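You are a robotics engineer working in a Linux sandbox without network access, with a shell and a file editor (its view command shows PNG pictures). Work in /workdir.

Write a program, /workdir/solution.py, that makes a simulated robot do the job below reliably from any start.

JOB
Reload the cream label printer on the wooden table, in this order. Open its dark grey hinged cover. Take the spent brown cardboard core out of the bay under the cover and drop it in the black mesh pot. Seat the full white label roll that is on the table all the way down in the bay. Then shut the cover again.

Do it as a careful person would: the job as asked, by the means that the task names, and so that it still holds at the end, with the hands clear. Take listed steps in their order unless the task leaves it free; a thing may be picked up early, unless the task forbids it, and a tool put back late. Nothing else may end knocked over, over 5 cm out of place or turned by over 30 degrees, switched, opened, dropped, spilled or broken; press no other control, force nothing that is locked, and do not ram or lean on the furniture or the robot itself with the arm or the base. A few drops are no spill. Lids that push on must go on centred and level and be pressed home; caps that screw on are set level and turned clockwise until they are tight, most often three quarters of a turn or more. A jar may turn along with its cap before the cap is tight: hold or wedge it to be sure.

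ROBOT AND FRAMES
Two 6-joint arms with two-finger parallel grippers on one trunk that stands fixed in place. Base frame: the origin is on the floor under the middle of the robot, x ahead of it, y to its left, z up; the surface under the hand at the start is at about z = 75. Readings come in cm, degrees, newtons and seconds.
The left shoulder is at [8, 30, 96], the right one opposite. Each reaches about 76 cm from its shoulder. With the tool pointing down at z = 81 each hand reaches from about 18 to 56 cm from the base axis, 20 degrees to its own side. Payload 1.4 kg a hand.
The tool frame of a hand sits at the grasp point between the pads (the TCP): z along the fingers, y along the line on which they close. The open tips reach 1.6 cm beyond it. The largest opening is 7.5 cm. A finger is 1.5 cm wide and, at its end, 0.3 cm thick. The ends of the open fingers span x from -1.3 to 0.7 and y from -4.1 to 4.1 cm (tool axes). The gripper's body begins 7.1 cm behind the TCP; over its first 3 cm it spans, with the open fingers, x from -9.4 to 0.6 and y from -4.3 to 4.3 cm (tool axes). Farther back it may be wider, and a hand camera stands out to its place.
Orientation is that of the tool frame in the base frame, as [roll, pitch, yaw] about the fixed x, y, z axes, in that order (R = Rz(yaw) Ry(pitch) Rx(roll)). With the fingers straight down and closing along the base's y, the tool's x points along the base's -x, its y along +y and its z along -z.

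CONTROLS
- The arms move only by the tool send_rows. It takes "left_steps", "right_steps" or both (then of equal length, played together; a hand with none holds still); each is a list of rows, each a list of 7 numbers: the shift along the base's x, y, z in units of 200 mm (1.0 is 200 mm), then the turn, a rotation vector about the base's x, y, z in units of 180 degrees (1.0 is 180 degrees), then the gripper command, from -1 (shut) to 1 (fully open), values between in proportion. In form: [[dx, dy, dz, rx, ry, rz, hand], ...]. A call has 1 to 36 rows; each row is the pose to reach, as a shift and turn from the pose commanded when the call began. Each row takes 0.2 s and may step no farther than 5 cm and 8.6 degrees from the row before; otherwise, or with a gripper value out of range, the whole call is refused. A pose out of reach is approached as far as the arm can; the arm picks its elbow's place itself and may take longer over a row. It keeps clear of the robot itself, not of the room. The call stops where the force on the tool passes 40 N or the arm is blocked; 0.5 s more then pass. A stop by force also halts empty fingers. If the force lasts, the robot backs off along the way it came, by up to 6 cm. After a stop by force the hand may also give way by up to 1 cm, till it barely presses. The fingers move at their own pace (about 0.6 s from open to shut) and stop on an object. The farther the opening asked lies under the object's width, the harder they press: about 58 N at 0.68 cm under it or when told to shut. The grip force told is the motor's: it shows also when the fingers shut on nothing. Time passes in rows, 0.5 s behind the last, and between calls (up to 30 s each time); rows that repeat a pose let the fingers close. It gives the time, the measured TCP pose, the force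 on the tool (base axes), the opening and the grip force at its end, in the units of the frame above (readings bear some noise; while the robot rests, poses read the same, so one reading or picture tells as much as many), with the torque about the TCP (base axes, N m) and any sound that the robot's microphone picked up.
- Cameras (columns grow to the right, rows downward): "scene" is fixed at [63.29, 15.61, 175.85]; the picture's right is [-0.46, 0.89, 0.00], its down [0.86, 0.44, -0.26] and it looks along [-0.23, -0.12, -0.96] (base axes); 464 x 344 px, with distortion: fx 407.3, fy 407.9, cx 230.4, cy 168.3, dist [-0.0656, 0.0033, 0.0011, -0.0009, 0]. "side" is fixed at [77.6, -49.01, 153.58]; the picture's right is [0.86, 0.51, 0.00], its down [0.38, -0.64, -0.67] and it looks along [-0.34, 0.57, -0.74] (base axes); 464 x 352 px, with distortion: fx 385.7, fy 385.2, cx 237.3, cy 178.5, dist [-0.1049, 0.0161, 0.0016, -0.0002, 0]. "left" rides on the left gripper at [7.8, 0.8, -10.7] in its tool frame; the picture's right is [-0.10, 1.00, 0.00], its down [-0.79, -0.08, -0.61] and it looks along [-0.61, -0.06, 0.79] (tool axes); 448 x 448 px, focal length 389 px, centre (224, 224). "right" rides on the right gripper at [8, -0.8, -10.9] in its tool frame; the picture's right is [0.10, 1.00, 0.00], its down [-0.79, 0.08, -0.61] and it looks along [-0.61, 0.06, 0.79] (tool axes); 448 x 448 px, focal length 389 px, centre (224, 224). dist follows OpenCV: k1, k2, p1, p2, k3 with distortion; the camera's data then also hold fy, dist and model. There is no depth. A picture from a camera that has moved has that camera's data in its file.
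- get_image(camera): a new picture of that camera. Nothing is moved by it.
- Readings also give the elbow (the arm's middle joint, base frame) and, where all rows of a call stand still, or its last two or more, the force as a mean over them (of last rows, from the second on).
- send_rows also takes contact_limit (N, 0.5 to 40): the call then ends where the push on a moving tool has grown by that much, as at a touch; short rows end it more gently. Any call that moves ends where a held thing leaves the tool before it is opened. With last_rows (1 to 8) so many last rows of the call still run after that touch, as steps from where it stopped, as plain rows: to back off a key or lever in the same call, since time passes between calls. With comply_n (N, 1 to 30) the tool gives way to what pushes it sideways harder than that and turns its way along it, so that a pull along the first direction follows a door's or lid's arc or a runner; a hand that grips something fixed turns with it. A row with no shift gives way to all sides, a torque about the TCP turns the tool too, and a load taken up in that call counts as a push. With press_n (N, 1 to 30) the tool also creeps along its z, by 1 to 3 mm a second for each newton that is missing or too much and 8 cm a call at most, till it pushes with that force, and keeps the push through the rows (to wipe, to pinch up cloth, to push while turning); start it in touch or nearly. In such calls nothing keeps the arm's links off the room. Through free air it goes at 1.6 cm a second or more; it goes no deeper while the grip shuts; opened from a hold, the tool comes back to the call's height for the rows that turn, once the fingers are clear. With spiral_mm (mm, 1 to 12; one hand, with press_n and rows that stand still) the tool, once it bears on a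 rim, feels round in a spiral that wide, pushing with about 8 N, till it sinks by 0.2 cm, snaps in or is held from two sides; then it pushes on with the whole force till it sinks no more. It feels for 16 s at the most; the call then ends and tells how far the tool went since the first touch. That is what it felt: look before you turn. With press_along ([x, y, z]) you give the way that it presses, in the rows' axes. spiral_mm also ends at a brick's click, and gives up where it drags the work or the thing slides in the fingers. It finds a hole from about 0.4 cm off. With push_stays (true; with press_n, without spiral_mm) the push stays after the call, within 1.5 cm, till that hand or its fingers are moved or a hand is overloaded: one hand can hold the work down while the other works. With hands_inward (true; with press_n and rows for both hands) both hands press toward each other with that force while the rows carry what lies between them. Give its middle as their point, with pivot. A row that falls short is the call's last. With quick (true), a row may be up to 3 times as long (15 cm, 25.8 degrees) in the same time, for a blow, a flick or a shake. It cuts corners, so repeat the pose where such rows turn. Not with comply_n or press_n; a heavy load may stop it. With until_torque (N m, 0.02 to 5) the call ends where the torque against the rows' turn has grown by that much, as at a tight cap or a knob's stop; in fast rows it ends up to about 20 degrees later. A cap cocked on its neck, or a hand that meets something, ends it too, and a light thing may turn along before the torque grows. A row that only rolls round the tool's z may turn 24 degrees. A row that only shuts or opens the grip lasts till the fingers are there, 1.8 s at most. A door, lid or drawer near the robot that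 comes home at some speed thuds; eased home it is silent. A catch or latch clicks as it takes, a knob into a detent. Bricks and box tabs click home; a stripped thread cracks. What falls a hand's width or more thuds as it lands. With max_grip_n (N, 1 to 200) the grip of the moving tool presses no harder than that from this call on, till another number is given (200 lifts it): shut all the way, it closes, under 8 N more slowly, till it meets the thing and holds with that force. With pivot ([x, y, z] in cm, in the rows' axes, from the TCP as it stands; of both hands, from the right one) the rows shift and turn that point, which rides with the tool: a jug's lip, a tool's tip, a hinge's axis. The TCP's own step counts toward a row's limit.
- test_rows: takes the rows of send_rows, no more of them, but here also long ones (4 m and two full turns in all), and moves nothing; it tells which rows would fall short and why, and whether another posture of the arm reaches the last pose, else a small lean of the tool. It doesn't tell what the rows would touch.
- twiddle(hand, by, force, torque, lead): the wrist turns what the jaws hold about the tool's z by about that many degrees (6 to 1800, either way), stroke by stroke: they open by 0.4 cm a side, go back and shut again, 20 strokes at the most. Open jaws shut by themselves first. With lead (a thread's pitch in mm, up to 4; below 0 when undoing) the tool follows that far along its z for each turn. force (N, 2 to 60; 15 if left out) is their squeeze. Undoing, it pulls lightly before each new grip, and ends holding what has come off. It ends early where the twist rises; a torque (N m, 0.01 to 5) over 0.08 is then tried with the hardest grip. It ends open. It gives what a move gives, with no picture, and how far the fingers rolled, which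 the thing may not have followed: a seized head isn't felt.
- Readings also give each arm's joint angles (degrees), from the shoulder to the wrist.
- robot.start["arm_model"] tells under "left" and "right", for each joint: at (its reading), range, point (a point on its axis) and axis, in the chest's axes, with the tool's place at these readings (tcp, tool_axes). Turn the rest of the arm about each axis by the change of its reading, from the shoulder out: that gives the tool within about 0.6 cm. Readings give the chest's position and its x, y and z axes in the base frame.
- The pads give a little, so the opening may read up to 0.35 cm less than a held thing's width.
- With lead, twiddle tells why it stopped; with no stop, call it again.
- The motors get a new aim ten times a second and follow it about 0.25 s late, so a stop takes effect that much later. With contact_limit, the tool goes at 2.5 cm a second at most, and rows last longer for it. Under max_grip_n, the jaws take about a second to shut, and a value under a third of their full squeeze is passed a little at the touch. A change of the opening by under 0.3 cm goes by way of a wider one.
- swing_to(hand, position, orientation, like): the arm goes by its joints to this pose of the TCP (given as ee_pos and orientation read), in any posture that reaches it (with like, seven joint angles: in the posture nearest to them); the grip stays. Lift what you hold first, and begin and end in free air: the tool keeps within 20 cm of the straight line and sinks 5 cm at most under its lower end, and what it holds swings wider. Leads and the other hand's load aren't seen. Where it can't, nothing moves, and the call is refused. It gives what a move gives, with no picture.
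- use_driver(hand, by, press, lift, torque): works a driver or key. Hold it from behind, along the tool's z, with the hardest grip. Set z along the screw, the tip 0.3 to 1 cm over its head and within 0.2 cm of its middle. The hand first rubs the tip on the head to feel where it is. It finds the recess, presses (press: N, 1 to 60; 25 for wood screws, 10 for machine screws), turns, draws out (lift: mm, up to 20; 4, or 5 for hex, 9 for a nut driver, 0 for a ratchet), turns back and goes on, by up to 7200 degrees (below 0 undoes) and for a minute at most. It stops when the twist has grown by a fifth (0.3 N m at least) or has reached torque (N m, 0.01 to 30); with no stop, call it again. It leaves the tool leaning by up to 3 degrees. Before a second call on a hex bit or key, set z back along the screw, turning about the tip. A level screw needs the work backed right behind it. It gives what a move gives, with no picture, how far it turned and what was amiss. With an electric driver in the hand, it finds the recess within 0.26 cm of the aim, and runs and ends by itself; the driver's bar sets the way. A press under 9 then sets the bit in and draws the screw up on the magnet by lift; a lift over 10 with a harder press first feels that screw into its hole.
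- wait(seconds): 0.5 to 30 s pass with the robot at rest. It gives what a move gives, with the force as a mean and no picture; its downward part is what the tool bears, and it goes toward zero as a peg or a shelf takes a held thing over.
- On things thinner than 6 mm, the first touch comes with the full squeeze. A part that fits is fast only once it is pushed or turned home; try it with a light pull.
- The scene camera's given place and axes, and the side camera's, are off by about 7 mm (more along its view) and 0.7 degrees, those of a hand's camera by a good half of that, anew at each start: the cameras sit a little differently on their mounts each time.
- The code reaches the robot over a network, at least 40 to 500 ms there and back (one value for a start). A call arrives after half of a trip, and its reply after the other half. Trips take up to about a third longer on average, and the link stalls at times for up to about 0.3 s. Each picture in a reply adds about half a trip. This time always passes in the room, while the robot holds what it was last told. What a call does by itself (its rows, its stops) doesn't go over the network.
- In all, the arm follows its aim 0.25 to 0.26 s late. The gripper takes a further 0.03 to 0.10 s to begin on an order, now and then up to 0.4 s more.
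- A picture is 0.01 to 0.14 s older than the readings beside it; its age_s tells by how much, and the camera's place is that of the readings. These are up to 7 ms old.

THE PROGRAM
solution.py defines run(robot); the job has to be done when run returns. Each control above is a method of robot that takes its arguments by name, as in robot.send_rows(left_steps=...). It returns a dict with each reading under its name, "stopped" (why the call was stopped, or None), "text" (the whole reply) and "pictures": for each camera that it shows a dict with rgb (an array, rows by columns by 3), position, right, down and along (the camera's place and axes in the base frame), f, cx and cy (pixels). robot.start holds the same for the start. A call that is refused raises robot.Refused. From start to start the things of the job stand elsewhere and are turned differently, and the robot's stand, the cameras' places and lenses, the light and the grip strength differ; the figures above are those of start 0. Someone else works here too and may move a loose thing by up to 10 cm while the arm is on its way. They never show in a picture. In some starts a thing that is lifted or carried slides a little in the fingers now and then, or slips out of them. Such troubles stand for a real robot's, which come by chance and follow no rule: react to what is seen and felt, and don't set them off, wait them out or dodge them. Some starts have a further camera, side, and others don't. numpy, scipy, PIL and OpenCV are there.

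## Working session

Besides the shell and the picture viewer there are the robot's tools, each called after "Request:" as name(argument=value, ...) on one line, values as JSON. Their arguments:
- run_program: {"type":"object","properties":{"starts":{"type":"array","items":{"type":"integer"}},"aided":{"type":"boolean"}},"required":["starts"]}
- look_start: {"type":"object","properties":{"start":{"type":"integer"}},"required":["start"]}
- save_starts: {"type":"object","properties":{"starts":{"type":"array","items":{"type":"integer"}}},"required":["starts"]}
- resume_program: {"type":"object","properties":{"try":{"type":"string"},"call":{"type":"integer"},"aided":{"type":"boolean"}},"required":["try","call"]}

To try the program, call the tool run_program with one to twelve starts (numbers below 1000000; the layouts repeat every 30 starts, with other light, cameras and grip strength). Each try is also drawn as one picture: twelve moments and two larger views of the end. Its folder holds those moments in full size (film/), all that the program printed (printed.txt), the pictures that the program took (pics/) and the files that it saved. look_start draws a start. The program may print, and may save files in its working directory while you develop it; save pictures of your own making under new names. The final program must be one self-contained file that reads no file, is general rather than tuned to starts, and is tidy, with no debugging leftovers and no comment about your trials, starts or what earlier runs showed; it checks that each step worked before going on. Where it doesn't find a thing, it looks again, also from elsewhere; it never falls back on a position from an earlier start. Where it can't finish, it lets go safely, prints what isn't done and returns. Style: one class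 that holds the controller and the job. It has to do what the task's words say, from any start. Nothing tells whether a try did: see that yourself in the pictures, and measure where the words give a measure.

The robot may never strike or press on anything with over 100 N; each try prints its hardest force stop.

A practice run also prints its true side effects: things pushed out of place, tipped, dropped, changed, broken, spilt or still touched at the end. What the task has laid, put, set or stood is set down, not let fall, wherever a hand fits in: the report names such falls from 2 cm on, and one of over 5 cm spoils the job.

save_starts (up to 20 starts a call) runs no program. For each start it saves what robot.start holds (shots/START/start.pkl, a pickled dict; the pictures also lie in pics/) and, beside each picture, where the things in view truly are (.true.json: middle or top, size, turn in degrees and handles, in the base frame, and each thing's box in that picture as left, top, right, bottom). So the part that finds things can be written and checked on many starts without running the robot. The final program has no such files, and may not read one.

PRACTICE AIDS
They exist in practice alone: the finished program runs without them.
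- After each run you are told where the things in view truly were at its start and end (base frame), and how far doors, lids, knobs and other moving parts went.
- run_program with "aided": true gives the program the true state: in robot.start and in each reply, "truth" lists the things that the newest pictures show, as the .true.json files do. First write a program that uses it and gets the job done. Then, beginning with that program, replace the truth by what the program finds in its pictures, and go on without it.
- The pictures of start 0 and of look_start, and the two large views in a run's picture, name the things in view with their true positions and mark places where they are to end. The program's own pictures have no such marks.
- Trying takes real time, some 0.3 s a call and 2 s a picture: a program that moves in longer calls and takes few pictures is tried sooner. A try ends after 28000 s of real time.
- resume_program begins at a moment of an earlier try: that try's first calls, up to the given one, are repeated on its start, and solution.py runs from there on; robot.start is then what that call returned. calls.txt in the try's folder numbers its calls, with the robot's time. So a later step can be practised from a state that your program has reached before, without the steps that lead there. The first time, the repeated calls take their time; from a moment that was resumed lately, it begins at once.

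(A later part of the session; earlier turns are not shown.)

View /workdir/dev/scenes0.png

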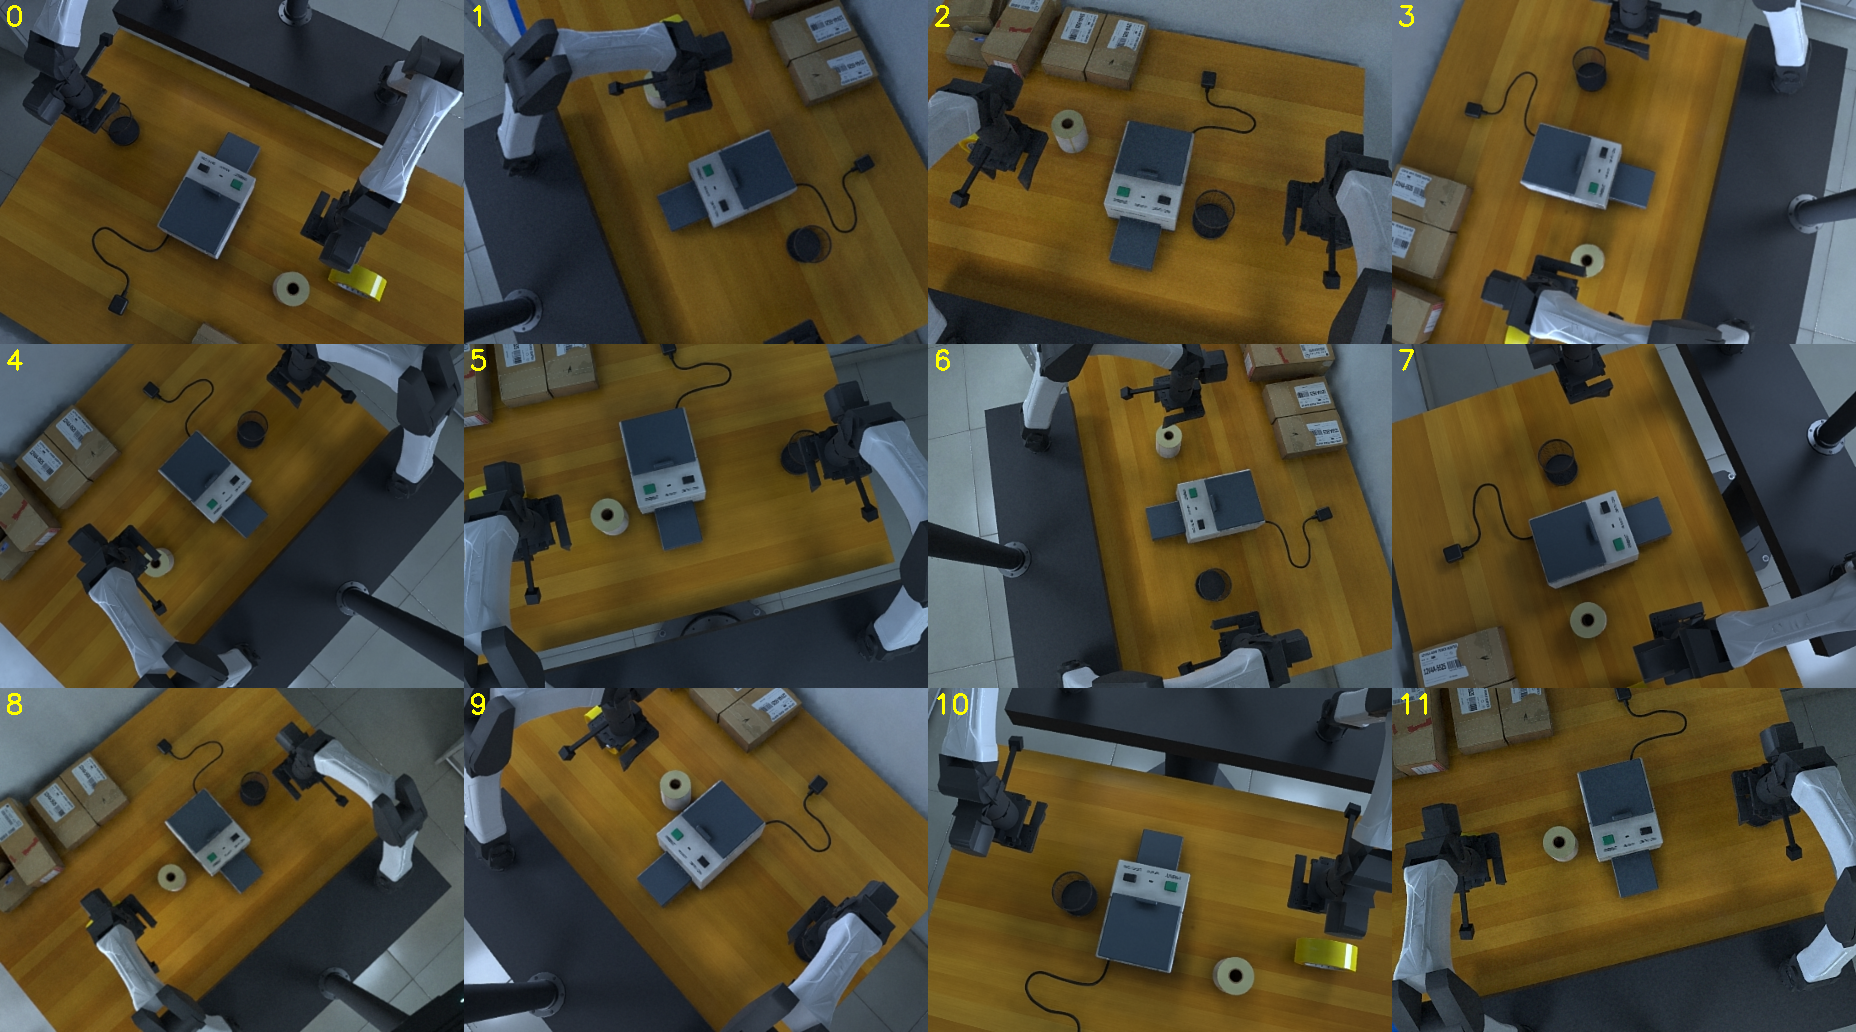

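View /workdir/dev/scenes1.png

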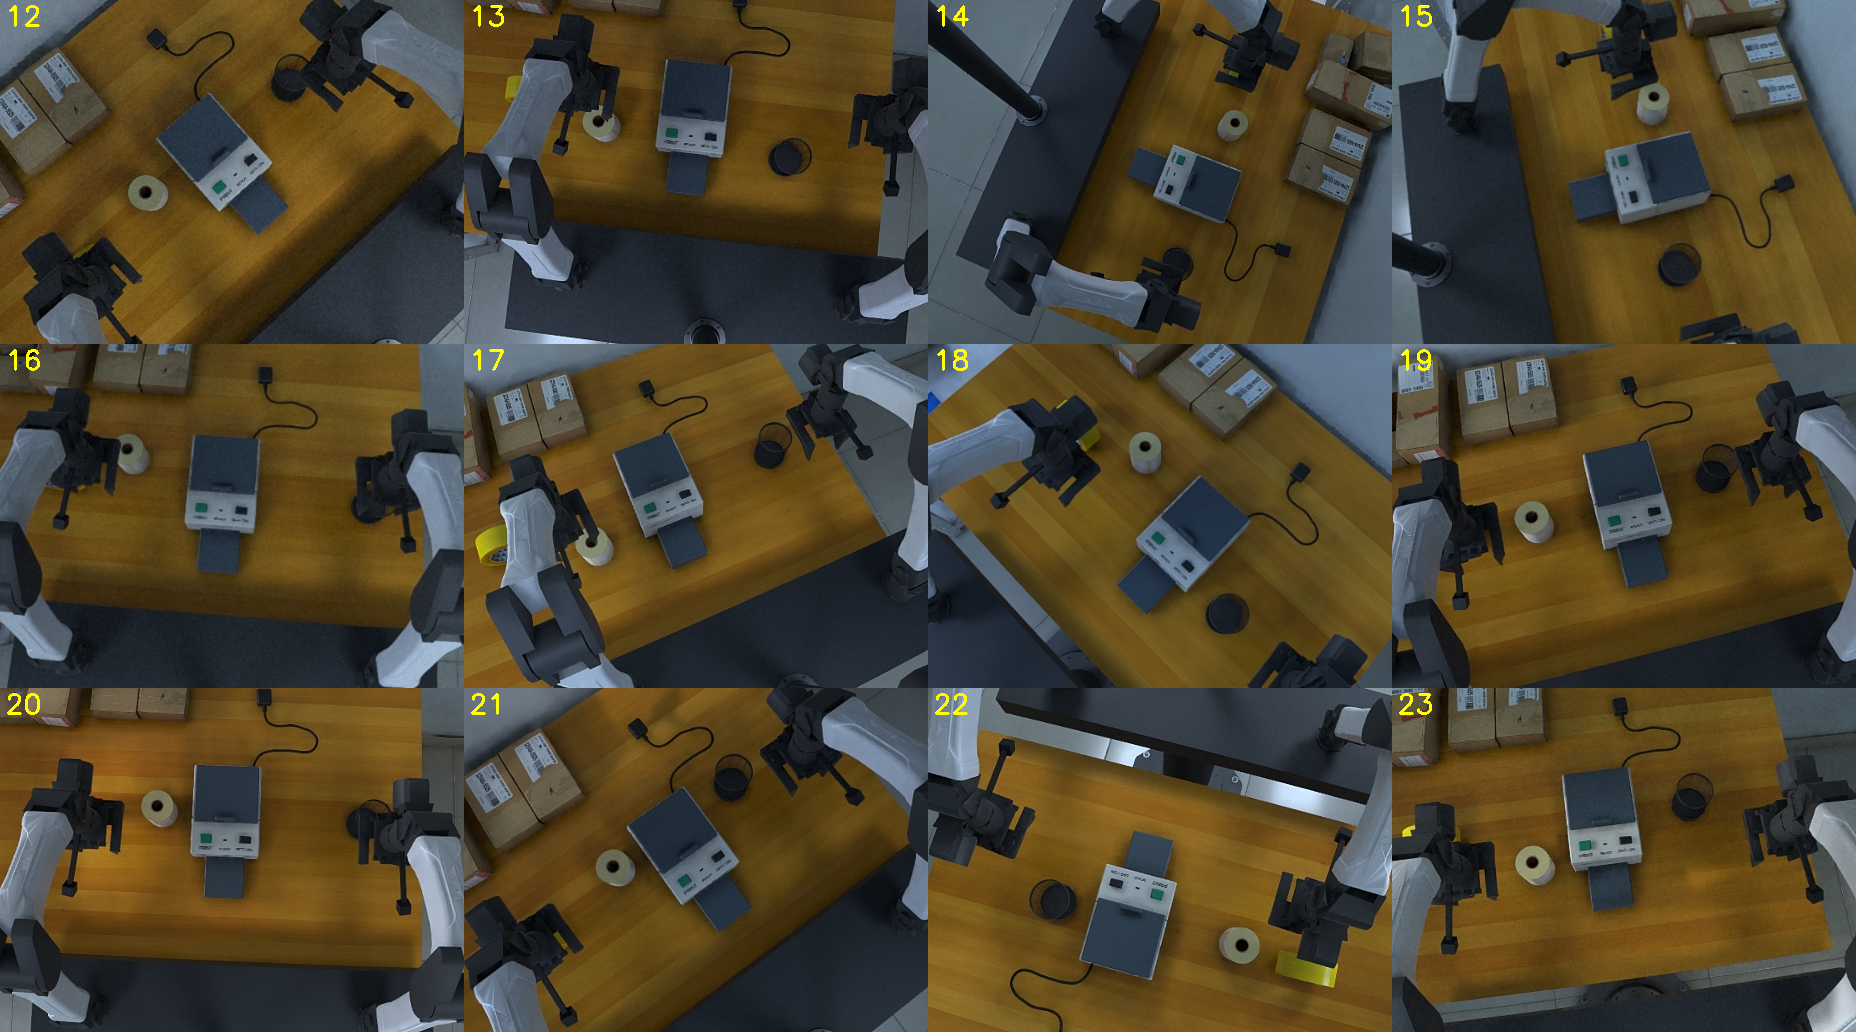

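```bash
cd /workdir; cat > dev/kin.py <<'E'
import numpy as np, pickle
from scipy.spatial.transform import Rotation as Rot
def rpy(o): return Rot.from_euler('xyz',o,degrees=True).as_matrix()
class Arm:
    def __init__(s,model,chest=(0,0,96)):
        s.at=np.array(model['at'],float); s.rng=np.array(model['range'],float)
        s.pt=np.array(model['point'],float)+chest; s.ax=np.array(model['axis'],float)
        s.tcp=np.array(model['tcp'],float)+chest
        s.R0=Rot.from_matrix(np.array(model['tool_axes'],float).T).as_matrix()
        s.free=[i for i in range(7) if np.linalg.norm(s.ax[i])>.5]
    def fk(s,q,full=False):
        R=np.eye(3);t=np.zeros(3);P=[];A=[]
        for i in s.free:
            p=R@s.pt[i]+t;a=R@s.ax[i];a=a/np.linalg.norm(a);P.append(p);A.append(a)
            Q=Rot.from_rotvec(a*np.radians(q[i]-s.at[i])).as_matrix()
            R=Q@R;t=Q@(t-p)+p
        if full: return R@s.tcp+t,R@s.R0,np.array(P),np.array(A)
        return R@s.tcp+t,R@s.R0
    def ik(s,p,R,q0=None,it=60):
        q=(s.at if q0 is None else np.array(q0,float)).copy()
        for k in range(it):
            pp,RR,P,A=s.fk(q,True)
            e=np.r_[p-pp,20*Rot.from_matrix(R@RR.T).as_rotvec()]
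            if np.linalg.norm(e)<.01: break
            J=np.vstack([np.cross(A,pp-P).T,20*A.T])
            d=np.linalg.solve(J.T@J+2*np.eye(6),J.T@e)
            d*=min(1,.3/np.abs(d).max())
            q[s.free]+=np.degrees(d); q=np.clip(q,s.rng[:,0],s.rng[:,1])
        return q,np.linalg.norm(e)
def tool(heading,lean,roll=0):
    """fingers down, leaning `lean` deg outward along `heading`, rolled about own z"""
    D=np.diag([-1.,1,-1])
    return Rot.from_euler('z',heading,degrees=True).as_matrix()@Rot.from_euler('y',-lean,degrees=True).as_matrix()@D@Rot.from_euler('z',roll,degrees=True).as_matrix()
if __name__=='__main__':
    d=pickle.load(open('shots/0/start.pkl','rb'))
    np.set_printoptions(precision=1,suppress=True,linewidth=150)
    for h in('left','right'):
        a=Arm(d['arm_model'][h])
        for p in [(43,3,87),(48,3,87),(53,-2,87),(53,8,87),(53,3,82),(58,-2,82),(58,8,82),(58,-2,95),(67,3,98)]:
            print(h,p)
            for head in (0,-30 if h=='left' else 30):
              for roll in (0,90,-90):
                ok=[l for l in range(-30,100,5) if a.ik(np.array(p,float),tool(head,l,roll))[1]<.1]
                print('   head',head,'roll',roll,(ok[0],ok[-1]) if ok else None,end='')
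              print()
E
python3 dev/kin.py
```

```text
left (43, 3, 87)
   head 0 roll 0 (0, 90)   head 0 roll 90 (-5, 85)   head 0 roll -90 (-15, 80)
   head -30 roll 0 (0, 85)   head -30 roll 90 (-5, 80)   head -30 roll -90 (-10, 80)
left (48, 3, 87)
   head 0 roll 0 (10, 90)   head 0 roll 90 (5, 90)   head 0 roll -90 (-5, 85)
   head -30 roll 0 (10, 85)   head -30 roll 90 (0, 85)   head -30 roll -90 (0, 80)
left (53, -2, 87)
   head 0 roll 0 (30, 95)   head 0 roll 90 (25, 95)   head 0 roll -90 (50, 90)
   head -30 roll 0 (25, 95)   head -30 roll 90 (15, 90)   head -30 roll -90 (15, 90)
left (53, 8, 87)
   head 0 roll 0 (15, 90)   head 0 roll 90 (10, 90)   head 0 roll -90 (0, 85)
   head -30 roll 0 (15, 90)   head -30 roll 90 (5, 85)   head -30 roll -90 (5, 85)
left (53, 3, 82)
   head 0 roll 0 (15, 90)   head 0 roll 90 (15, 90)   head 0 roll -90 (0, 85)
   head -30 roll 0 (15, 85)   head -30 roll 90 (5, 85)   head -30 roll -90 (5, 85)
left (58, -2, 82)
   head 0 roll 0 (35, 95)   head 0 roll 90 (35, 95)   head 0 roll -90 (35, 95)
   head -30 roll 0 (30, 95)   head -30 roll 90 (25, 95)   head -30 roll -90 (20, 95)
left (58, 8, 82)
   head 0 roll 0 (20, 90)   head 0 roll 90 (15, 95)   head 0 roll -90 (10, 85)
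   head -30 roll 0 (20, 90)   head -30 roll 90 (10, 85)   head -30 roll -90 (15, 90)
left (58, -2, 95)
   head 0 roll 0 (45, 95)   head 0 roll 90 (45, 95)   head 0 roll -90 (35, 95)
   head -30 roll 0 (40, 95)   head -30 roll 90 (30, 95)   head -30 roll -90 (30, 95)
left (67, 3, 98)
   head 0 roll 0 (60, 95)   head 0 roll 90 (60, 95)   head 0 roll -90 (45, 95)
   head -30 roll 0 (55, 95)   head -30 roll 90 (45, 95)   head -30 roll -90 (50, 95)
right (43, 3, 87)
   head 0 roll 0 (10, 90)   head 0 roll 90 (70, 85)   head 0 roll -90 (5, 90)
   head 30 roll 0 (10, 85)   head 30 roll 90 (0, 80)   head 30 roll -90 (0, 85)
right (48, 3, 87)
   head 0 roll 0 (20, 95)   head 0 roll 90 (60, 90)   head 0 roll -90 (15, 95)
   head 30 roll 0 (20, 90)   head 30 roll 90 (5, 85)   head 30 roll -90 (10, 90)
right (53, -2, 87)
   head 0 roll 0 (20, 95)   head 0 roll 90 (5, 90)   head 0 roll -90 (20, 95)
   head 30 roll 0 (20, 90)   head 30 roll 90 (10, 90)   head 30 roll -90 (10, 90)
right (53, 8, 87)
   head 0 roll 0 (40, 95)   head 0 roll 90 (60, 95)   head 0 roll -90 (40, 95)
   head 30 roll 0 (35, 95)   head 30 roll 90 (20, 95)   head 30 roll -90 (25, 95)
right (53, 3, 82)
   head 0 roll 0 (25, 95)   head 0 roll 90 (50, 90)   head 0 roll -90 (25, 95)
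   head 30 roll 0 (25, 90)   head 30 roll 90 (15, 90)   head 30 roll -90 (15, 90)
right (58, -2, 82)
   head 0 roll 0 (30, 95)   head 0 roll 90 (15, 90)   head 0 roll -90 (25, 95)
   head 30 roll 0 (30, 95)   head 30 roll 90 (20, 90)   head 30 roll -90 (15, 90)
right (58, 8, 82)
   head 0 roll 0 (45, 95)   head 0 roll 90 (55, 95)   head 0 roll -90 (50, 95)
   head 30 roll 0 (40, 95)   head 30 roll 90 (30, 95)   head 30 roll -90 (30, 95)
right (58, -2, 95)
   head 0 roll 0 (40, 95)   head 0 roll 90 (25, 95)   head 0 roll -90 (35, 95)
   head 30 roll 0 (35, 95)   head 30 roll 90 (25, 95)   head 30 roll -90 (25, 95)
right (67, 3, 98)
   head 0 roll 0 (70, 95)   head 0 roll 90 (55, 95)   head 0 roll -90 (70, 95)
   head 30 roll 0 (65, 95)   head 30 roll 90 (55, 95)   head 30 roll -90 (55, 95)
```

```bash
cd /workdir; cat > dev/base.py <<'E'
import numpy as np, pickle, cv2, json
from scipy.spatial.transform import Rotation as Rot
from kin import *
np.set_printoptions(precision=2,suppress=True,linewidth=170)
class Base:
    def __init__(s,robot):
        s.r=robot; s.last=robot.start; s.n=0
        s.cmd={h:(np.array(s.last[h+'_ee_pos'],float),rpy(s.last[h+'_orientation'])) for h in('left','right')}
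        s.grip={h:np.clip(s.last[h+'_opening']/3.75-1,-1,1) for h in('left','right')}
        s.truth={}
        s.note(s.last)
    def note(s,rep):
        for t in rep.get('truth',[]) or []:
            s.truth[t['name']]=t
    def pose(s,h): return np.array(s.last[h+'_ee_pos'],float),rpy(s.last[h+'_orientation'])
    def path(s,h,poses,grip=None,step=3.,turn=7.,hold=0,show=True,**kw):
        g=s.grip[h] if grip is None else grip
        s.grip[h]=g
        seq=[];p0,R0=s.cmd[h]
        for p,R in poses:
            p=np.array(p,float)
            rv=Rot.from_matrix(R@R0.T).as_rotvec()
            n=max(1,int(np.ceil(max(np.linalg.norm(p-p0)/step,np.degrees(np.linalg.norm(rv))/turn))))
            for k in range(1,n+1): seq.append((p0+(p-p0)*k/n,Rot.from_rotvec(rv*k/n).as_matrix()@R0))
            p0,R0=p,R
        seq+=[seq[-1]]*hold
        while seq:
            part,seq=seq[:36],seq[36:]
            p0,R0=s.cmd[h]
            rows=[[*map(float,(p-p0)/20),*map(float,Rot.from_matrix(R@R0.T).as_rotvec()/np.pi),float(g)] for p,R in part]
            s.last=s.r.send_rows(**{h+'_steps':rows},**kw)
            s.note(s.last)
            s.cmd[h]=part[-1]
            if s.last['stopped']:
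                print('STOPPED',s.last['stopped']); print(s.last['text'])
                s.cmd[h]=s.pose(h)
                break
        if show:
            p,R=s.pose(h)
            print(h,'t',s.last['time'],'at',p,'err',p-s.cmd[h][0],np.degrees(Rot.from_matrix(R@s.cmd[h][1].T).as_rotvec()),'F',s.last[h+'_ft_force'],'open',s.last[h+'_opening'],s.last[h+'_grip_force'],'q',s.last[h+'_joint angles'],list(s.last.get('pictures',{})))
        return s.last
    def go(s,h,p,R=None,**kw):
        return s.path(h,[(p,s.cmd[h][1] if R is None else R)],**kw)
    def pic(s,cam,name=None):
        rep=s.r.get_image(camera=cam)
        s.note(rep)
        P=rep['pictures'][cam]
        s.n+=1
        name=name or f'v{s.n:02d}_{cam}'
        cv2.imwrite(name+'.png',P['rgb'][...,::-1])
        pickle.dump(dict(pic=P,truth=rep.get('truth'),read={k:v for k,v in s.last.items() if k not in('pictures','truth')}),open(name+'.pkl','wb'))
        return P
E
cat > solution.py <<'E'
import sys; sys.path.insert(0,'/workdir/dev')
from base import *
def run(robot):
    b=Base(robot)
    print(b.truth.keys())
    h=np.array(b.truth['label printer lid']['handles'][0])
    r=b.go('left',[38,28,100]); print(r['text']); print(r.keys())
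    b.go('left',h+[-6,0,10],tool(0,20)); b.pic('left')
    rep=robot.get_image(camera='scene'); print(rep['text'],rep.keys())
    b.go('left',h+[-4,0,4],tool(0,20)); b.pic('left')
    b.go('left',h+[0,6,5],tool(-60,20)); b.pic('left'); b.pic('side');b.pic('scene')
    b.go('right',[38,-28,100])
    b.go('right',[38,-22,95],tool(80,50));b.pic('right')
    b.go('right',[42,-15,92],tool(70,50));b.pic('right')
E
```

```text
(no output)
```

Request:
run_program(starts=[0], aided=true)

```text
start 0: the program ran to its end; ended at 14 s after 15 calls; force stops 0; side effects: none; picture: runs/003_start0/film.png
truly, at the start (base frame, cm): label printer lid middle [53.1, 3.0, 85.9], turned to -0.0 degrees (shut 0.0, open 105.0); pen pot middle [41.7, -26.8, 79.9], turned 41.0 degrees; label roll middle [58.2, 28.6, 79.0], turned -86.0 degrees; packing tape roll middle [49.9, 41.1, 81.0], turned -89.0 degrees; print button middle [43.4, 7.2, 85.6], slid to -0.0 (shut 0.0, open 0.3); printer power switch middle [43.4, -1.4, 85.6], turned to 12.0 degrees (shut -12.0, open 12.0); label printer middle [45.2, 3.0, 80.2], turned -90.0 degrees; label printer cord middle [68.3, -9.9, 78.5]; flat adapter box lid middle [83.7, 31.6, 79.8], turned to -0.0 degrees (shut 0.0, open 170.0)
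truly, at the end (base frame, cm): label printer lid middle [53.1, 3.0, 85.9], turned to -0.0 degrees (shut 0.0, open 105.0); pen pot middle [41.7, -26.8, 79.9], turned 41.0 degrees; label roll middle [58.2, 28.6, 79.0], turned -86.0 degrees; print button middle [43.4, 7.2, 85.6], slid to -0.0 (shut 0.0, open 0.3); printer power switch middle [43.4, -1.4, 85.6], turned to 12.0 degrees (shut -12.0, open 12.0); label printer middle [45.2, 3.0, 80.2], turned -90.0 degrees; label printer cord middle [68.3, -9.9, 78.5]; packing tape roll middle [49.9, 41.1, 81.0], turned -89.0 degrees; label printer plug middle [79.7, -4.9, 77.1], turned -86.0 degrees; gashed adapter box lid middle [83.6, 19.9, 79.8], turned to -0.0 degrees (shut 0.0, open 170.0); gashed adapter box middle [83.6, 19.5, 77.4], turned -92.0 degrees; flat adapter box lid middle [83.7, 31.6, 79.8], turned to -0.0 degrees (shut 0.0, open 170.0)
truly, parts that move: label printer lid turns from 0 (shut) to 105 (open) degrees: -0 at the start, -0 to -0 on the way, -0 at the end; print button slides from 0 (shut) to 3 (open) mm: -0 at the start, -0 to -0 on the way, -0 at the end; printer power switch turns from -12 (shut) to 12 (open) degrees: 12 at the start, 12 to 12 on the way, 12 at the end; flat adapter box lid turns from 0 (shut) to 170 (open) degrees: -0 at the start, -0 to -0 on the way, -0 at the end; gashed adapter box lid turns from 0 (shut) to 170 (open) degrees: -0 at the start, -0 to -0 on the way, -0 at the end
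(['label printer lid', 'pen pot', 'label roll', 'packing tape roll', 'print button', 'printer power switch', 'label printer', 'label printer cord', 'flat adapter box lid'])
left t 1.4 at [37.71 28.07 99.44] err [-0.29  0.07 -0.56] [ 0.   0.8 -0.1] F [-1.7, 0.4, -2.0] open 7.5 0.0 q [3.2, 21.0, 0.0, 76.5, 83.3, 90.3, 3.1] []
time: 1.4
left_ee_pos: [37.71, 28.07, 99.44]
left_orientation: [179.6, -0.8, 179.9]
left_ft_force: [-1.7, 0.4, -2.0]
left_moment: [0.02, -0.03, -0.08]
left_opening: 7.5
left_grip_force: 0.0
left_joint angles: [3.2, 21.0, 0.0, 76.5, 83.3, 90.3, 3.1]
left_elbow: [17.5, 29.41, 120.59]
right_ee_pos: [39.75, -30.01, 88.56]
right_orientation: [-179.7, 0.3, -179.5]
right_ft_force: [0.5, -0.3, -0.1]
right_moment: [0.0, -0.02, 0.0]
right_opening: 7.5
right_grip_force: 0.0
right_joint angles: [0.2, 26.5, 0.0, 93.3, 59.8, 90.3, -0.3]
right_elbow: [19.79, -30.01, 119.59]
left joints allow a turn about the tool's z of: [120.0, -120.0]
chest position: [-0.0, 0.0, 96.0]
chest axes: [[1.0, 0.0, 0.0], [0.0, 1.0, 0.0], [0.0, 0.0, 1.0]]
dict_keys(['stopped', 'text', 'time', 'left_ee_pos', 'left_orientation', 'left_ft_force', 'left_moment', 'left_opening', 'left_grip_force', 'left_joint angles', 'left_elbow', 'right_ee_pos', 'right_orientation', 'right_ft_force', 'right_moment', 'right_opening', 'right_grip_force', 'right_joint angles', 'right_elbow', "left joints allow a turn about the tool's z of", 'chest position', 'chest axes', 'truth', 'pictures'])
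left t 3.8 at [41.48  3.21 97.54] err [-0.12  0.21  0.34] [-0.19 -0.   -0.07] F [-7.0, 6.1, -3.9] open 7.5 0.0 q [38.2, 32.4, 0.0, 63.4, 68.1, 102.0, 36.5] []
taken dict_keys(['stopped', 'text', 'taken', 'truth', 'pictures'])
left t 5.0 at [43.5   2.99 91.94] err [-0.1  -0.01  0.74] [-0.37 -0.5   0.16] F [-2.4, 0.5, 1.2] open 7.5 0.0 q [37.0, 35.8, 0.0, 70.9, 56.5, 102.0, 35.4] []
left t 7.5 at [47.64  8.89 92.66] err [ 0.04 -0.11  0.46] [-0.15 -0.95  0.08] F [-2.4, 0.2, -0.2] open 7.5 0.0 q [26.0, 36.3, 0.0, 68.4, 57.6, 79.3, -32.4] []
right t 9.1 at [ 38.1  -28.19  99.38] err [ 0.1  -0.19 -0.62] [-0.01  1.    0.2 ] F [1.5, -0.5, -1.6] open 7.5 0.0 q [3.0, 21.8, 0.0, 75.5, 83.4, 90.3, 2.5] []
right t 12.5 at [ 38.19 -22.    95.25] err [0.19 0.   0.25] [-0.51 -0.63 -0.24] F [0.0, 0.4, 0.5] open 7.5 0.0 q [-3.1, 5.6, 0.0, 111.0, 54.5, 41.0, -79.1] []
right t 13.7 at [ 42.07 -14.93  92.35] err [0.07 0.07 0.35] [ 0.17 -0.4   0.32] F [-2.9, -1.9, 1.4] open 7.5 0.0 q [9.9, 8.6, 0.0, 117.1, 23.5, 48.1, -48.6] []
```

```bash
cd /workdir; ls -R runs/003_start0 | head -70; cat runs/003_start0/calls.txt; cat > dev/mont.py <<'E'
import sys,cv2,numpy as np
out=sys.argv[1]; cols=int(sys.argv[2]); sc=float(sys.argv[3]); fs=sys.argv[4:]
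ims=[]
for f in fs:
    im=cv2.imread(f)
    im=np.clip(255*(im/255.)**0.7,0,255).astype(np.uint8)
    c=np.zeros((448,464,3),np.uint8)
    if im.shape[0]>448 or im.shape[1]>464:
        k=min(448/im.shape[0],464/im.shape[1]); im=cv2.resize(im,None,fx=k,fy=k,interpolation=cv2.INTER_AREA)[:448,:464]
    if im.shape[0]==im.shape[1]==448: im=im[::-1,::-1]
    c[:im.shape[0],:im.shape[1]]=im
    c=cv2.resize(c,None,fx=sc,fy=sc,interpolation=cv2.INTER_CUBIC)
    cv2.putText(c,'/'.join(f.split('/')[1:])[-40:],(3,14),0,0.45,(0,255,255),1)
    ims.append(c)
while len(ims)%cols: ims.append(np.zeros_like(ims[0]))
cv2.imwrite(out,np.vstack([np.hstack(ims[i:i+cols]) for i in range(0,len(ims),cols)]))
E
python3 dev/mont.py dev/m.png 3 1.3 runs/003_start0/v0[1-4]*.png runs/003_start0/v0[67]*.png
```

```text
runs/003_start0:
calls.txt
film
film.png
pics
printed.txt
solution.py
v01_left.pkl
v01_left.png
v02_left.pkl
v02_left.png
v03_left.pkl
v03_left.png
v04_side.pkl
v04_side.png
v05_scene.pkl
v05_scene.png
v06_right.pkl
v06_right.png
v07_right.pkl
v07_right.png

runs/003_start0/film:
00_0s.png
01_0s.png
02_4s.png
03_4s.png
04_4s.png
05_8s.png
06_8s.png
07_14s.png
08_14s.png
09_14s.png
10_14s.png
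11_14s.png

runs/003_start0/pics:
000_left.json
000_left.png
000_right.json
000_right.png
000_scene.json
000_scene.png
000_side.json
000_side.png
003_left.json
003_left.png
004_scene.json
004_scene.png
006_left.json
006_left.png
008_left.json
008_left.png
009_side.json
009_side.png
010_scene.json
010_scene.png
013_right.json
013_right.png
016_right.json
016_right.png
1 1.4 s send_rows
2 3.8 s send_rows
3 3.8 s get_image
4 3.9 s get_image
5 5.0 s send_rows
6 5.1 s get_image
7 7.5 s send_rows
8 7.5 s get_image
9 7.6 s get_image
10 7.7 s get_image
11 9.1 s send_rows
12 12.5 s send_rows
13 12.5 s get_image
14 13.7 s send_rows
15 13.8 s get_image
```

View /workdir/dev/m.png

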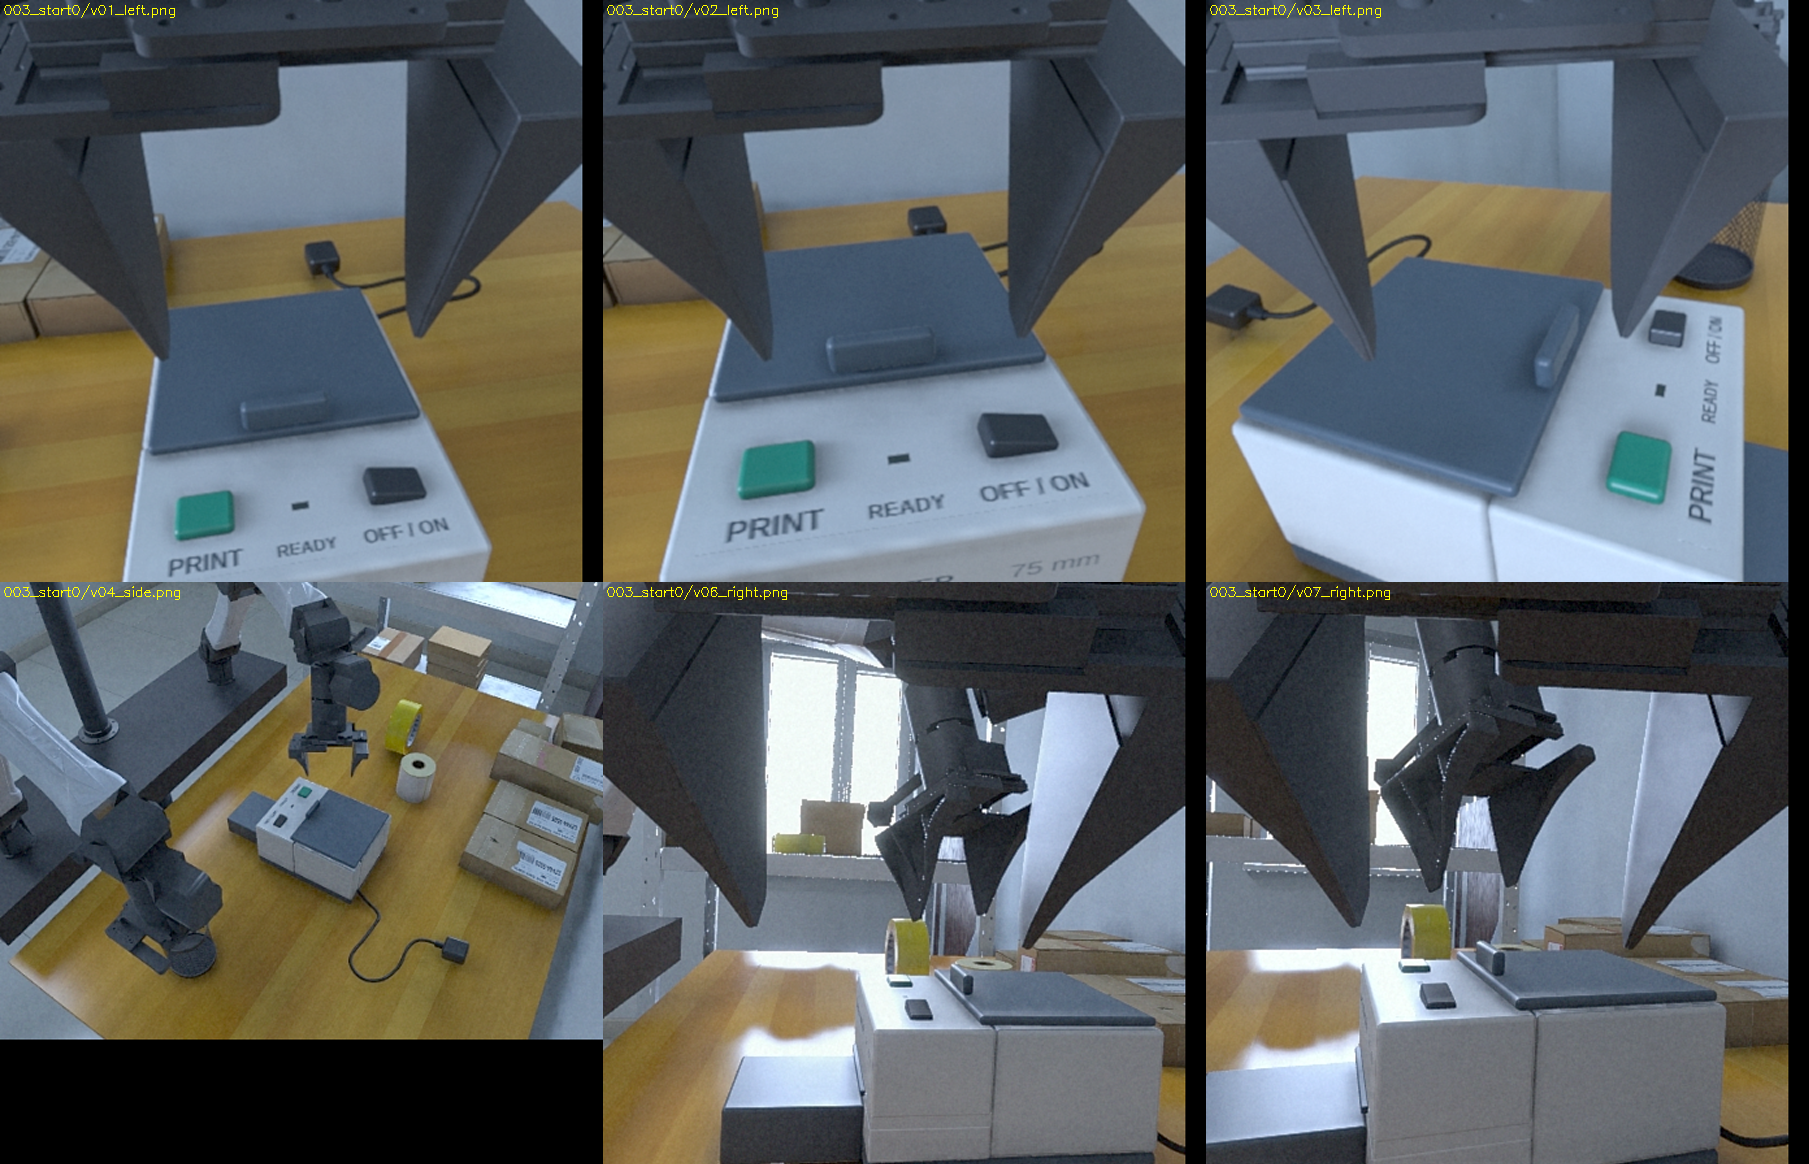

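```bash
cd /workdir; cat > solution.py <<'E'
import sys; sys.path.insert(0,'/workdir/dev')
from base import *
def run(robot):
    b=Base(robot)
    L=b.truth['label printer lid']
    piv=np.array(L['pivot']); h=np.array(L['handles'][0])
    def tab(th): return piv+Rot.from_euler('y',th,degrees=True).apply(h-piv)
    b.go('left',[38,28,98])
    R=tool(0,20); d=R[:,2]
    b.go('right',[38,-28,100])
    b.go('right',[42,-17,94],tool(70,45))
    b.go('left',h+[0,0,4]-1.1*d,R)
    b.go('left',h+[0,0,-0.3]-1.1*d,R,step=1,hold=2); b.pic('left'); b.pic('right')
    b.go('left',b.cmd['left'][0],grip=-1,hold=6,max_grip_n=15); b.pic('left'); b.pic('right')
    off=b.cmd['left'][0]-(h-1.1*d)
    for a0,a1 in((0,20),(20,40)):
        b.path('left',[(tab(t)-1.1*d+off,R) for t in range(a0+4,a1+1,4)],hold=2); b.pic('left'); b.pic('right')
        print(b.truth['label printer lid'])
    b.go('left',b.cmd['left'][0],grip=1,hold=4)
    b.pic('right'); print(b.truth['label printer lid'])
    b.go('left',b.cmd['left'][0]+[-6,0,3])
    b.pic('left'); print(b.truth['label printer lid'])
    print(b.last['text'])
E
```

```text
(no output)
```

Request:
run_program(starts=[0], aided=true)

```text
start 0: the program ran to its end; ended at 22 s after 20 calls; force stops 0; side effects: none; picture: runs/004_start0/film.png
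truly, at the start (base frame, cm): label printer lid middle [53.1, 3.0, 85.9], turned to -0.0 degrees (shut 0.0, open 105.0); pen pot middle [41.7, -26.8, 79.9], turned 41.0 degrees; label roll middle [58.2, 28.6, 79.0], turned -86.0 degrees; packing tape roll middle [49.9, 41.1, 81.0], turned -89.0 degrees; print button middle [43.4, 7.2, 85.6], slid to -0.0 (shut 0.0, open 0.3); printer power switch middle [43.4, -1.4, 85.6], turned to 12.0 degrees (shut -12.0, open 12.0); label printer middle [45.2, 3.0, 80.2], turned -90.0 degrees; label printer cord middle [68.3, -9.9, 78.5]; flat adapter box lid middle [83.7, 31.6, 79.8], turned to -0.0 degrees (shut 0.0, open 170.0)
truly, at the end (base frame, cm): label printer lid middle [53.9, 3.0, 89.0], turned to 27.7 degrees (shut 0.0, open 105.0); spent label core middle [53.2, 3.0, 81.0], turned -90.0 degrees; pen pot middle [41.7, -26.8, 79.9], turned 41.0 degrees; label roll middle [58.2, 28.6, 79.0], turned -86.0 degrees; printer power switch middle [43.4, -1.4, 85.6], turned to 12.0 degrees (shut -12.0, open 12.0); print button middle [43.4, 7.2, 85.6], slid to -0.0 (shut 0.0, open 0.3); label printer middle [45.2, 3.0, 80.2], turned -90.0 degrees; label printer cord middle [68.3, -9.9, 78.5]; label printer plug middle [79.7, -4.9, 77.1], turned -86.0 degrees; packing tape roll middle [49.9, 41.1, 81.0], turned -89.0 degrees
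truly, parts that move: label printer lid turns from 0 (shut) to 105 (open) degrees: -0 at the start, -0 to 32.7 on the way, 27.7 at the end; print button slides from 0 (shut) to 3 (open) mm: -0 at the start, -0 to -0 on the way, -0 at the end; printer power switch turns from -12 (shut) to 12 (open) degrees: 12 at the start, 12 to 12 on the way, 12 at the end; flat adapter box lid turns from 0 (shut) to 170 (open) degrees: -0 at the start, -0 to -0 on the way, -0 at the end; gashed adapter box lid turns from 0 (shut) to 170 (open) degrees: -0 at the start, -0 to -0 on the way, -0 at the end
left t 10.3 at [47.3   2.85 88.52] err [ 0.08 -0.15  0.59] [-0.56 -0.3  -0.21] F [-1.5, 0.7, 0.4] open 7.5 0.1 q [34.2, 44.9, 0.0, 63.4, 54.4, 100.8, 32.5] []
left t 14.5 at [47.24  2.96 88.27] err [ 0.02 -0.04  0.34] [-0.19 -0.3  -0.07] F [-3.1, 3.7, -0.1] open 4.4 11.5 q [34.3, 44.9, 0.0, 64.0, 54.0, 101.0, 32.5] []
left t 16.6 at [48.26  3.04 91.61] err [-0.14  0.04 -0.38] [-0.19  0.4   0.33] F [-6.7, 4.7, -2.5] open 4.42 11.2 q [33.4, 48.2, 0.0, 50.6, 64.7, 100.6, 32.2] []
{'name': 'label printer lid', 'centre': [53.4, 3.0, 87.8], 'handles': [[48.5, 3.0, 90.6]], 'moves': 'turns', 'axis': [0.0, 1.0, 0.0], 'pivot': [59.7, 3.0, 85.9], 'now': 16.4, 'shut_open': [0.0, 105.0]}
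left t 18.3 at [49.87  3.09 94.44] err [-1.02  0.09 -0.97] [-0.19  1.1   0.33] F [-3.2, 2.0, -0.3] open 4.42 11.7 q [32.2, 62.4, 0.0, 16.8, 84.6, 99.9, 31.2] []
{'name': 'label printer lid', 'centre': [54.2, 3.0, 89.5], 'handles': [[50.2, 3.0, 93.5]], 'moves': 'turns', 'axis': [0.0, 1.0, 0.0], 'pivot': [59.7, 3.0, 85.9], 'now': 32.7, 'shut_open': [0.0, 105.0]}
left t 20.3 at [50.02  3.04 94.52] err [-0.87  0.04 -0.89] [-0.38  0.7   0.27] F [0.1, 0.0, 0.9] open 7.5 0.1 q [32.2, 62.6, 0.0, 16.3, 84.5, 99.9, 31.1] []
{'name': 'label printer lid', 'centre': [54.2, 3.0, 89.5], 'handles': [[50.2, 3.0, 93.5]], 'moves': 'turns', 'axis': [0.0, 1.0, 0.0], 'pivot': [59.7, 3.0, 85.9], 'now': 32.7, 'shut_open': [0.0, 105.0]}
left t 21.5 at [44.36  2.99 97.31] err [-0.53 -0.01 -1.1 ] [-0.19  0.4  -0.47] F [3.6, -3.1, 1.4] open 7.5 0.1 q [36.1, 40.1, 0.0, 51.4, 72.3, 101.2, 34.1] []
{'name': 'label printer lid', 'centre': [53.9, 3.0, 89.0], 'handles': [[49.6, 3.0, 92.7]], 'moves': 'turns', 'axis': [0.0, 1.0, 0.0], 'pivot': [59.7, 3.0, 85.9], 'now': 27.7, 'shut_open': [0.0, 105.0]}
time: 21.5
left_ee_pos: [44.36, 2.99, 97.31]
left_orientation: [-179.8, 19.6, 179.6]
left_ft_force: [3.6, -3.1, 1.4]
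left_moment: [-0.03, 0.02, -0.05]
left_opening: 7.5
left_grip_force: 0.1
left_joint angles: [36.1, 40.1, 0.0, 51.4, 72.3, 101.2, 34.1]
left_elbow: [21.32, 18.79, 116.22]
right_ee_pos: [42.1, -17.07, 94.35]
right_orientation: [-179.4, 44.9, -109.9]
right_ft_force: [0.3, -0.1, 1.6]
right_moment: [-0.05, 0.03, -0.02]
right_opening: 7.5
right_grip_force: 0.1
right_joint angles: [8.4, 8.0, 0.0, 110.1, 35.9, 52.0, -52.3]
right_elbow: [11.61, -29.19, 122.1]
left joints allow a turn about the tool's z of: [160.0, -80.0]
chest position: [-0.0, 0.0, 96.0]
chest axes: [[1.0, 0.0, 0.0], [0.0, 1.0, 0.0], [0.0, 0.0, 1.0]]
```

```bash
cd /workdir; cat runs/004_start0/calls.txt | tr '\n' ';'; python3 dev/mont.py dev/m.png 3 1.2 runs/004_start0/v0[13478]*.png runs/004_start0/v10*.png
```

```text
1 1.4 s send_rows;2 2.8 s send_rows;3 5.7 s send_rows;4 8.4 s send_rows;5 10.3 s send_rows;6 10.4 s get_image;7 10.5 s get_image;8 14.5 s send_rows;9 14.5 s get_image;10 14.6 s get_image;11 16.6 s send_rows;12 16.7 s get_image;13 16.8 s get_image;14 18.3 s send_rows;15 18.4 s get_image;16 18.5 s get_image;17 20.3 s send_rows;18 20.3 s get_image;19 21.5 s send_rows;20 21.6 s get_image;
```

View /workdir/dev/m.png

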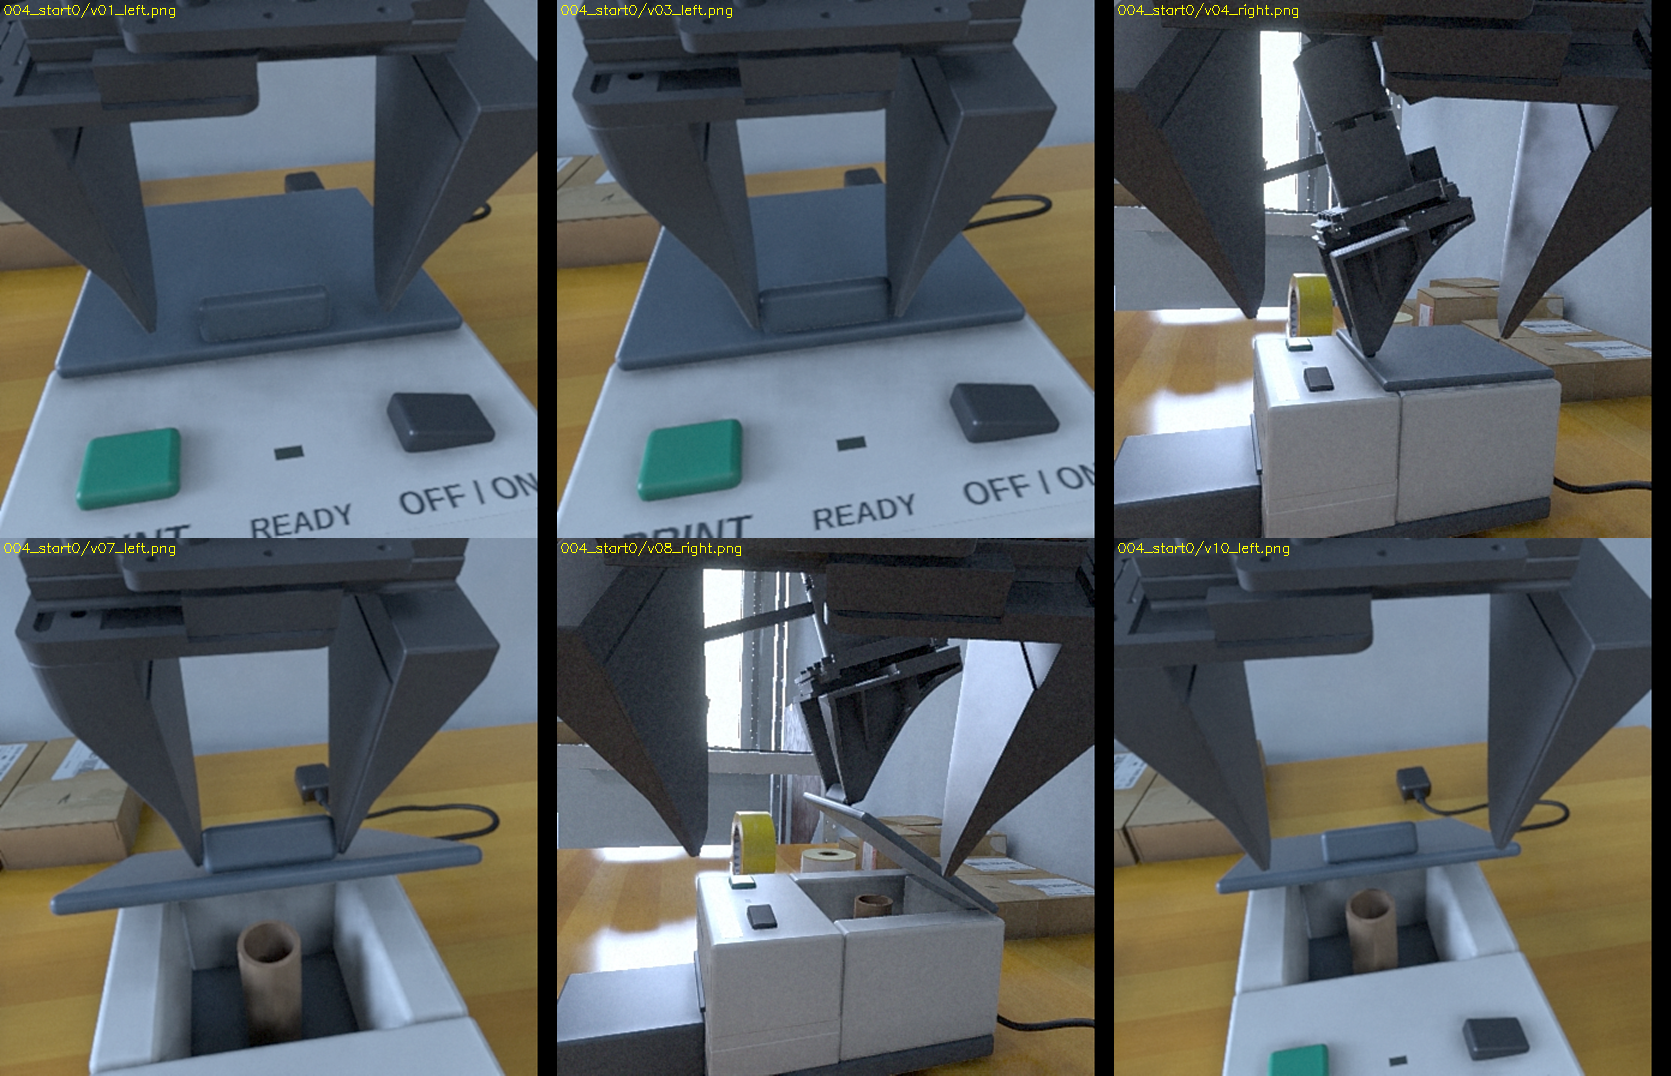

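```bash
cd /workdir; cat > solution.py <<'E'
import sys; sys.path.insert(0,'/workdir/dev')
from base import *
def run(robot):
    b=Base(robot) if 'left_ee_pos' in robot.start else None
    if b is None:
        robot.start=robot.wait(seconds=0.5); b=Base(robot)
    b.pic('scene')
    L=b.truth['label printer lid']; print(L)
    piv=np.array(L['pivot'])
    def arc(th,r): return piv+Rot.from_euler('y',th,degrees=True).apply([-r,0,-0.4])
    R=tool(0,55); d=R[:,2]
    b.go('left',arc(25,17)-1.6*d,R,grip=-1,max_grip_n=20)
    b.go('left',arc(15,14.5)-1.6*d,R); b.pic('right')
    b.go('left',arc(15,11.5)-1.6*d,R); b.pic('right');print(b.truth['label printer lid']['now'])
    for a0,a1 in((15,45),(45,75),(75,100)):
        b.path('left',[(arc(t,11.5)-1.6*d,tool(0,55+t/10)) for t in range(a0+5,a1+1,5)],hold=2); b.pic('right')
        print(b.truth['label printer lid']['now'])
    b.go('left',[52,3,98],tool(0,40),grip=1); b.pic('left');print(b.truth['label printer lid']['now'])
    b.go('left',[52,3,92],tool(0,25),grip=1); b.pic('left');b.pic('right');b.pic('scene');b.pic('side')
    for t in b.truth.values(): print(t)
E
```

```text
(no output)
```

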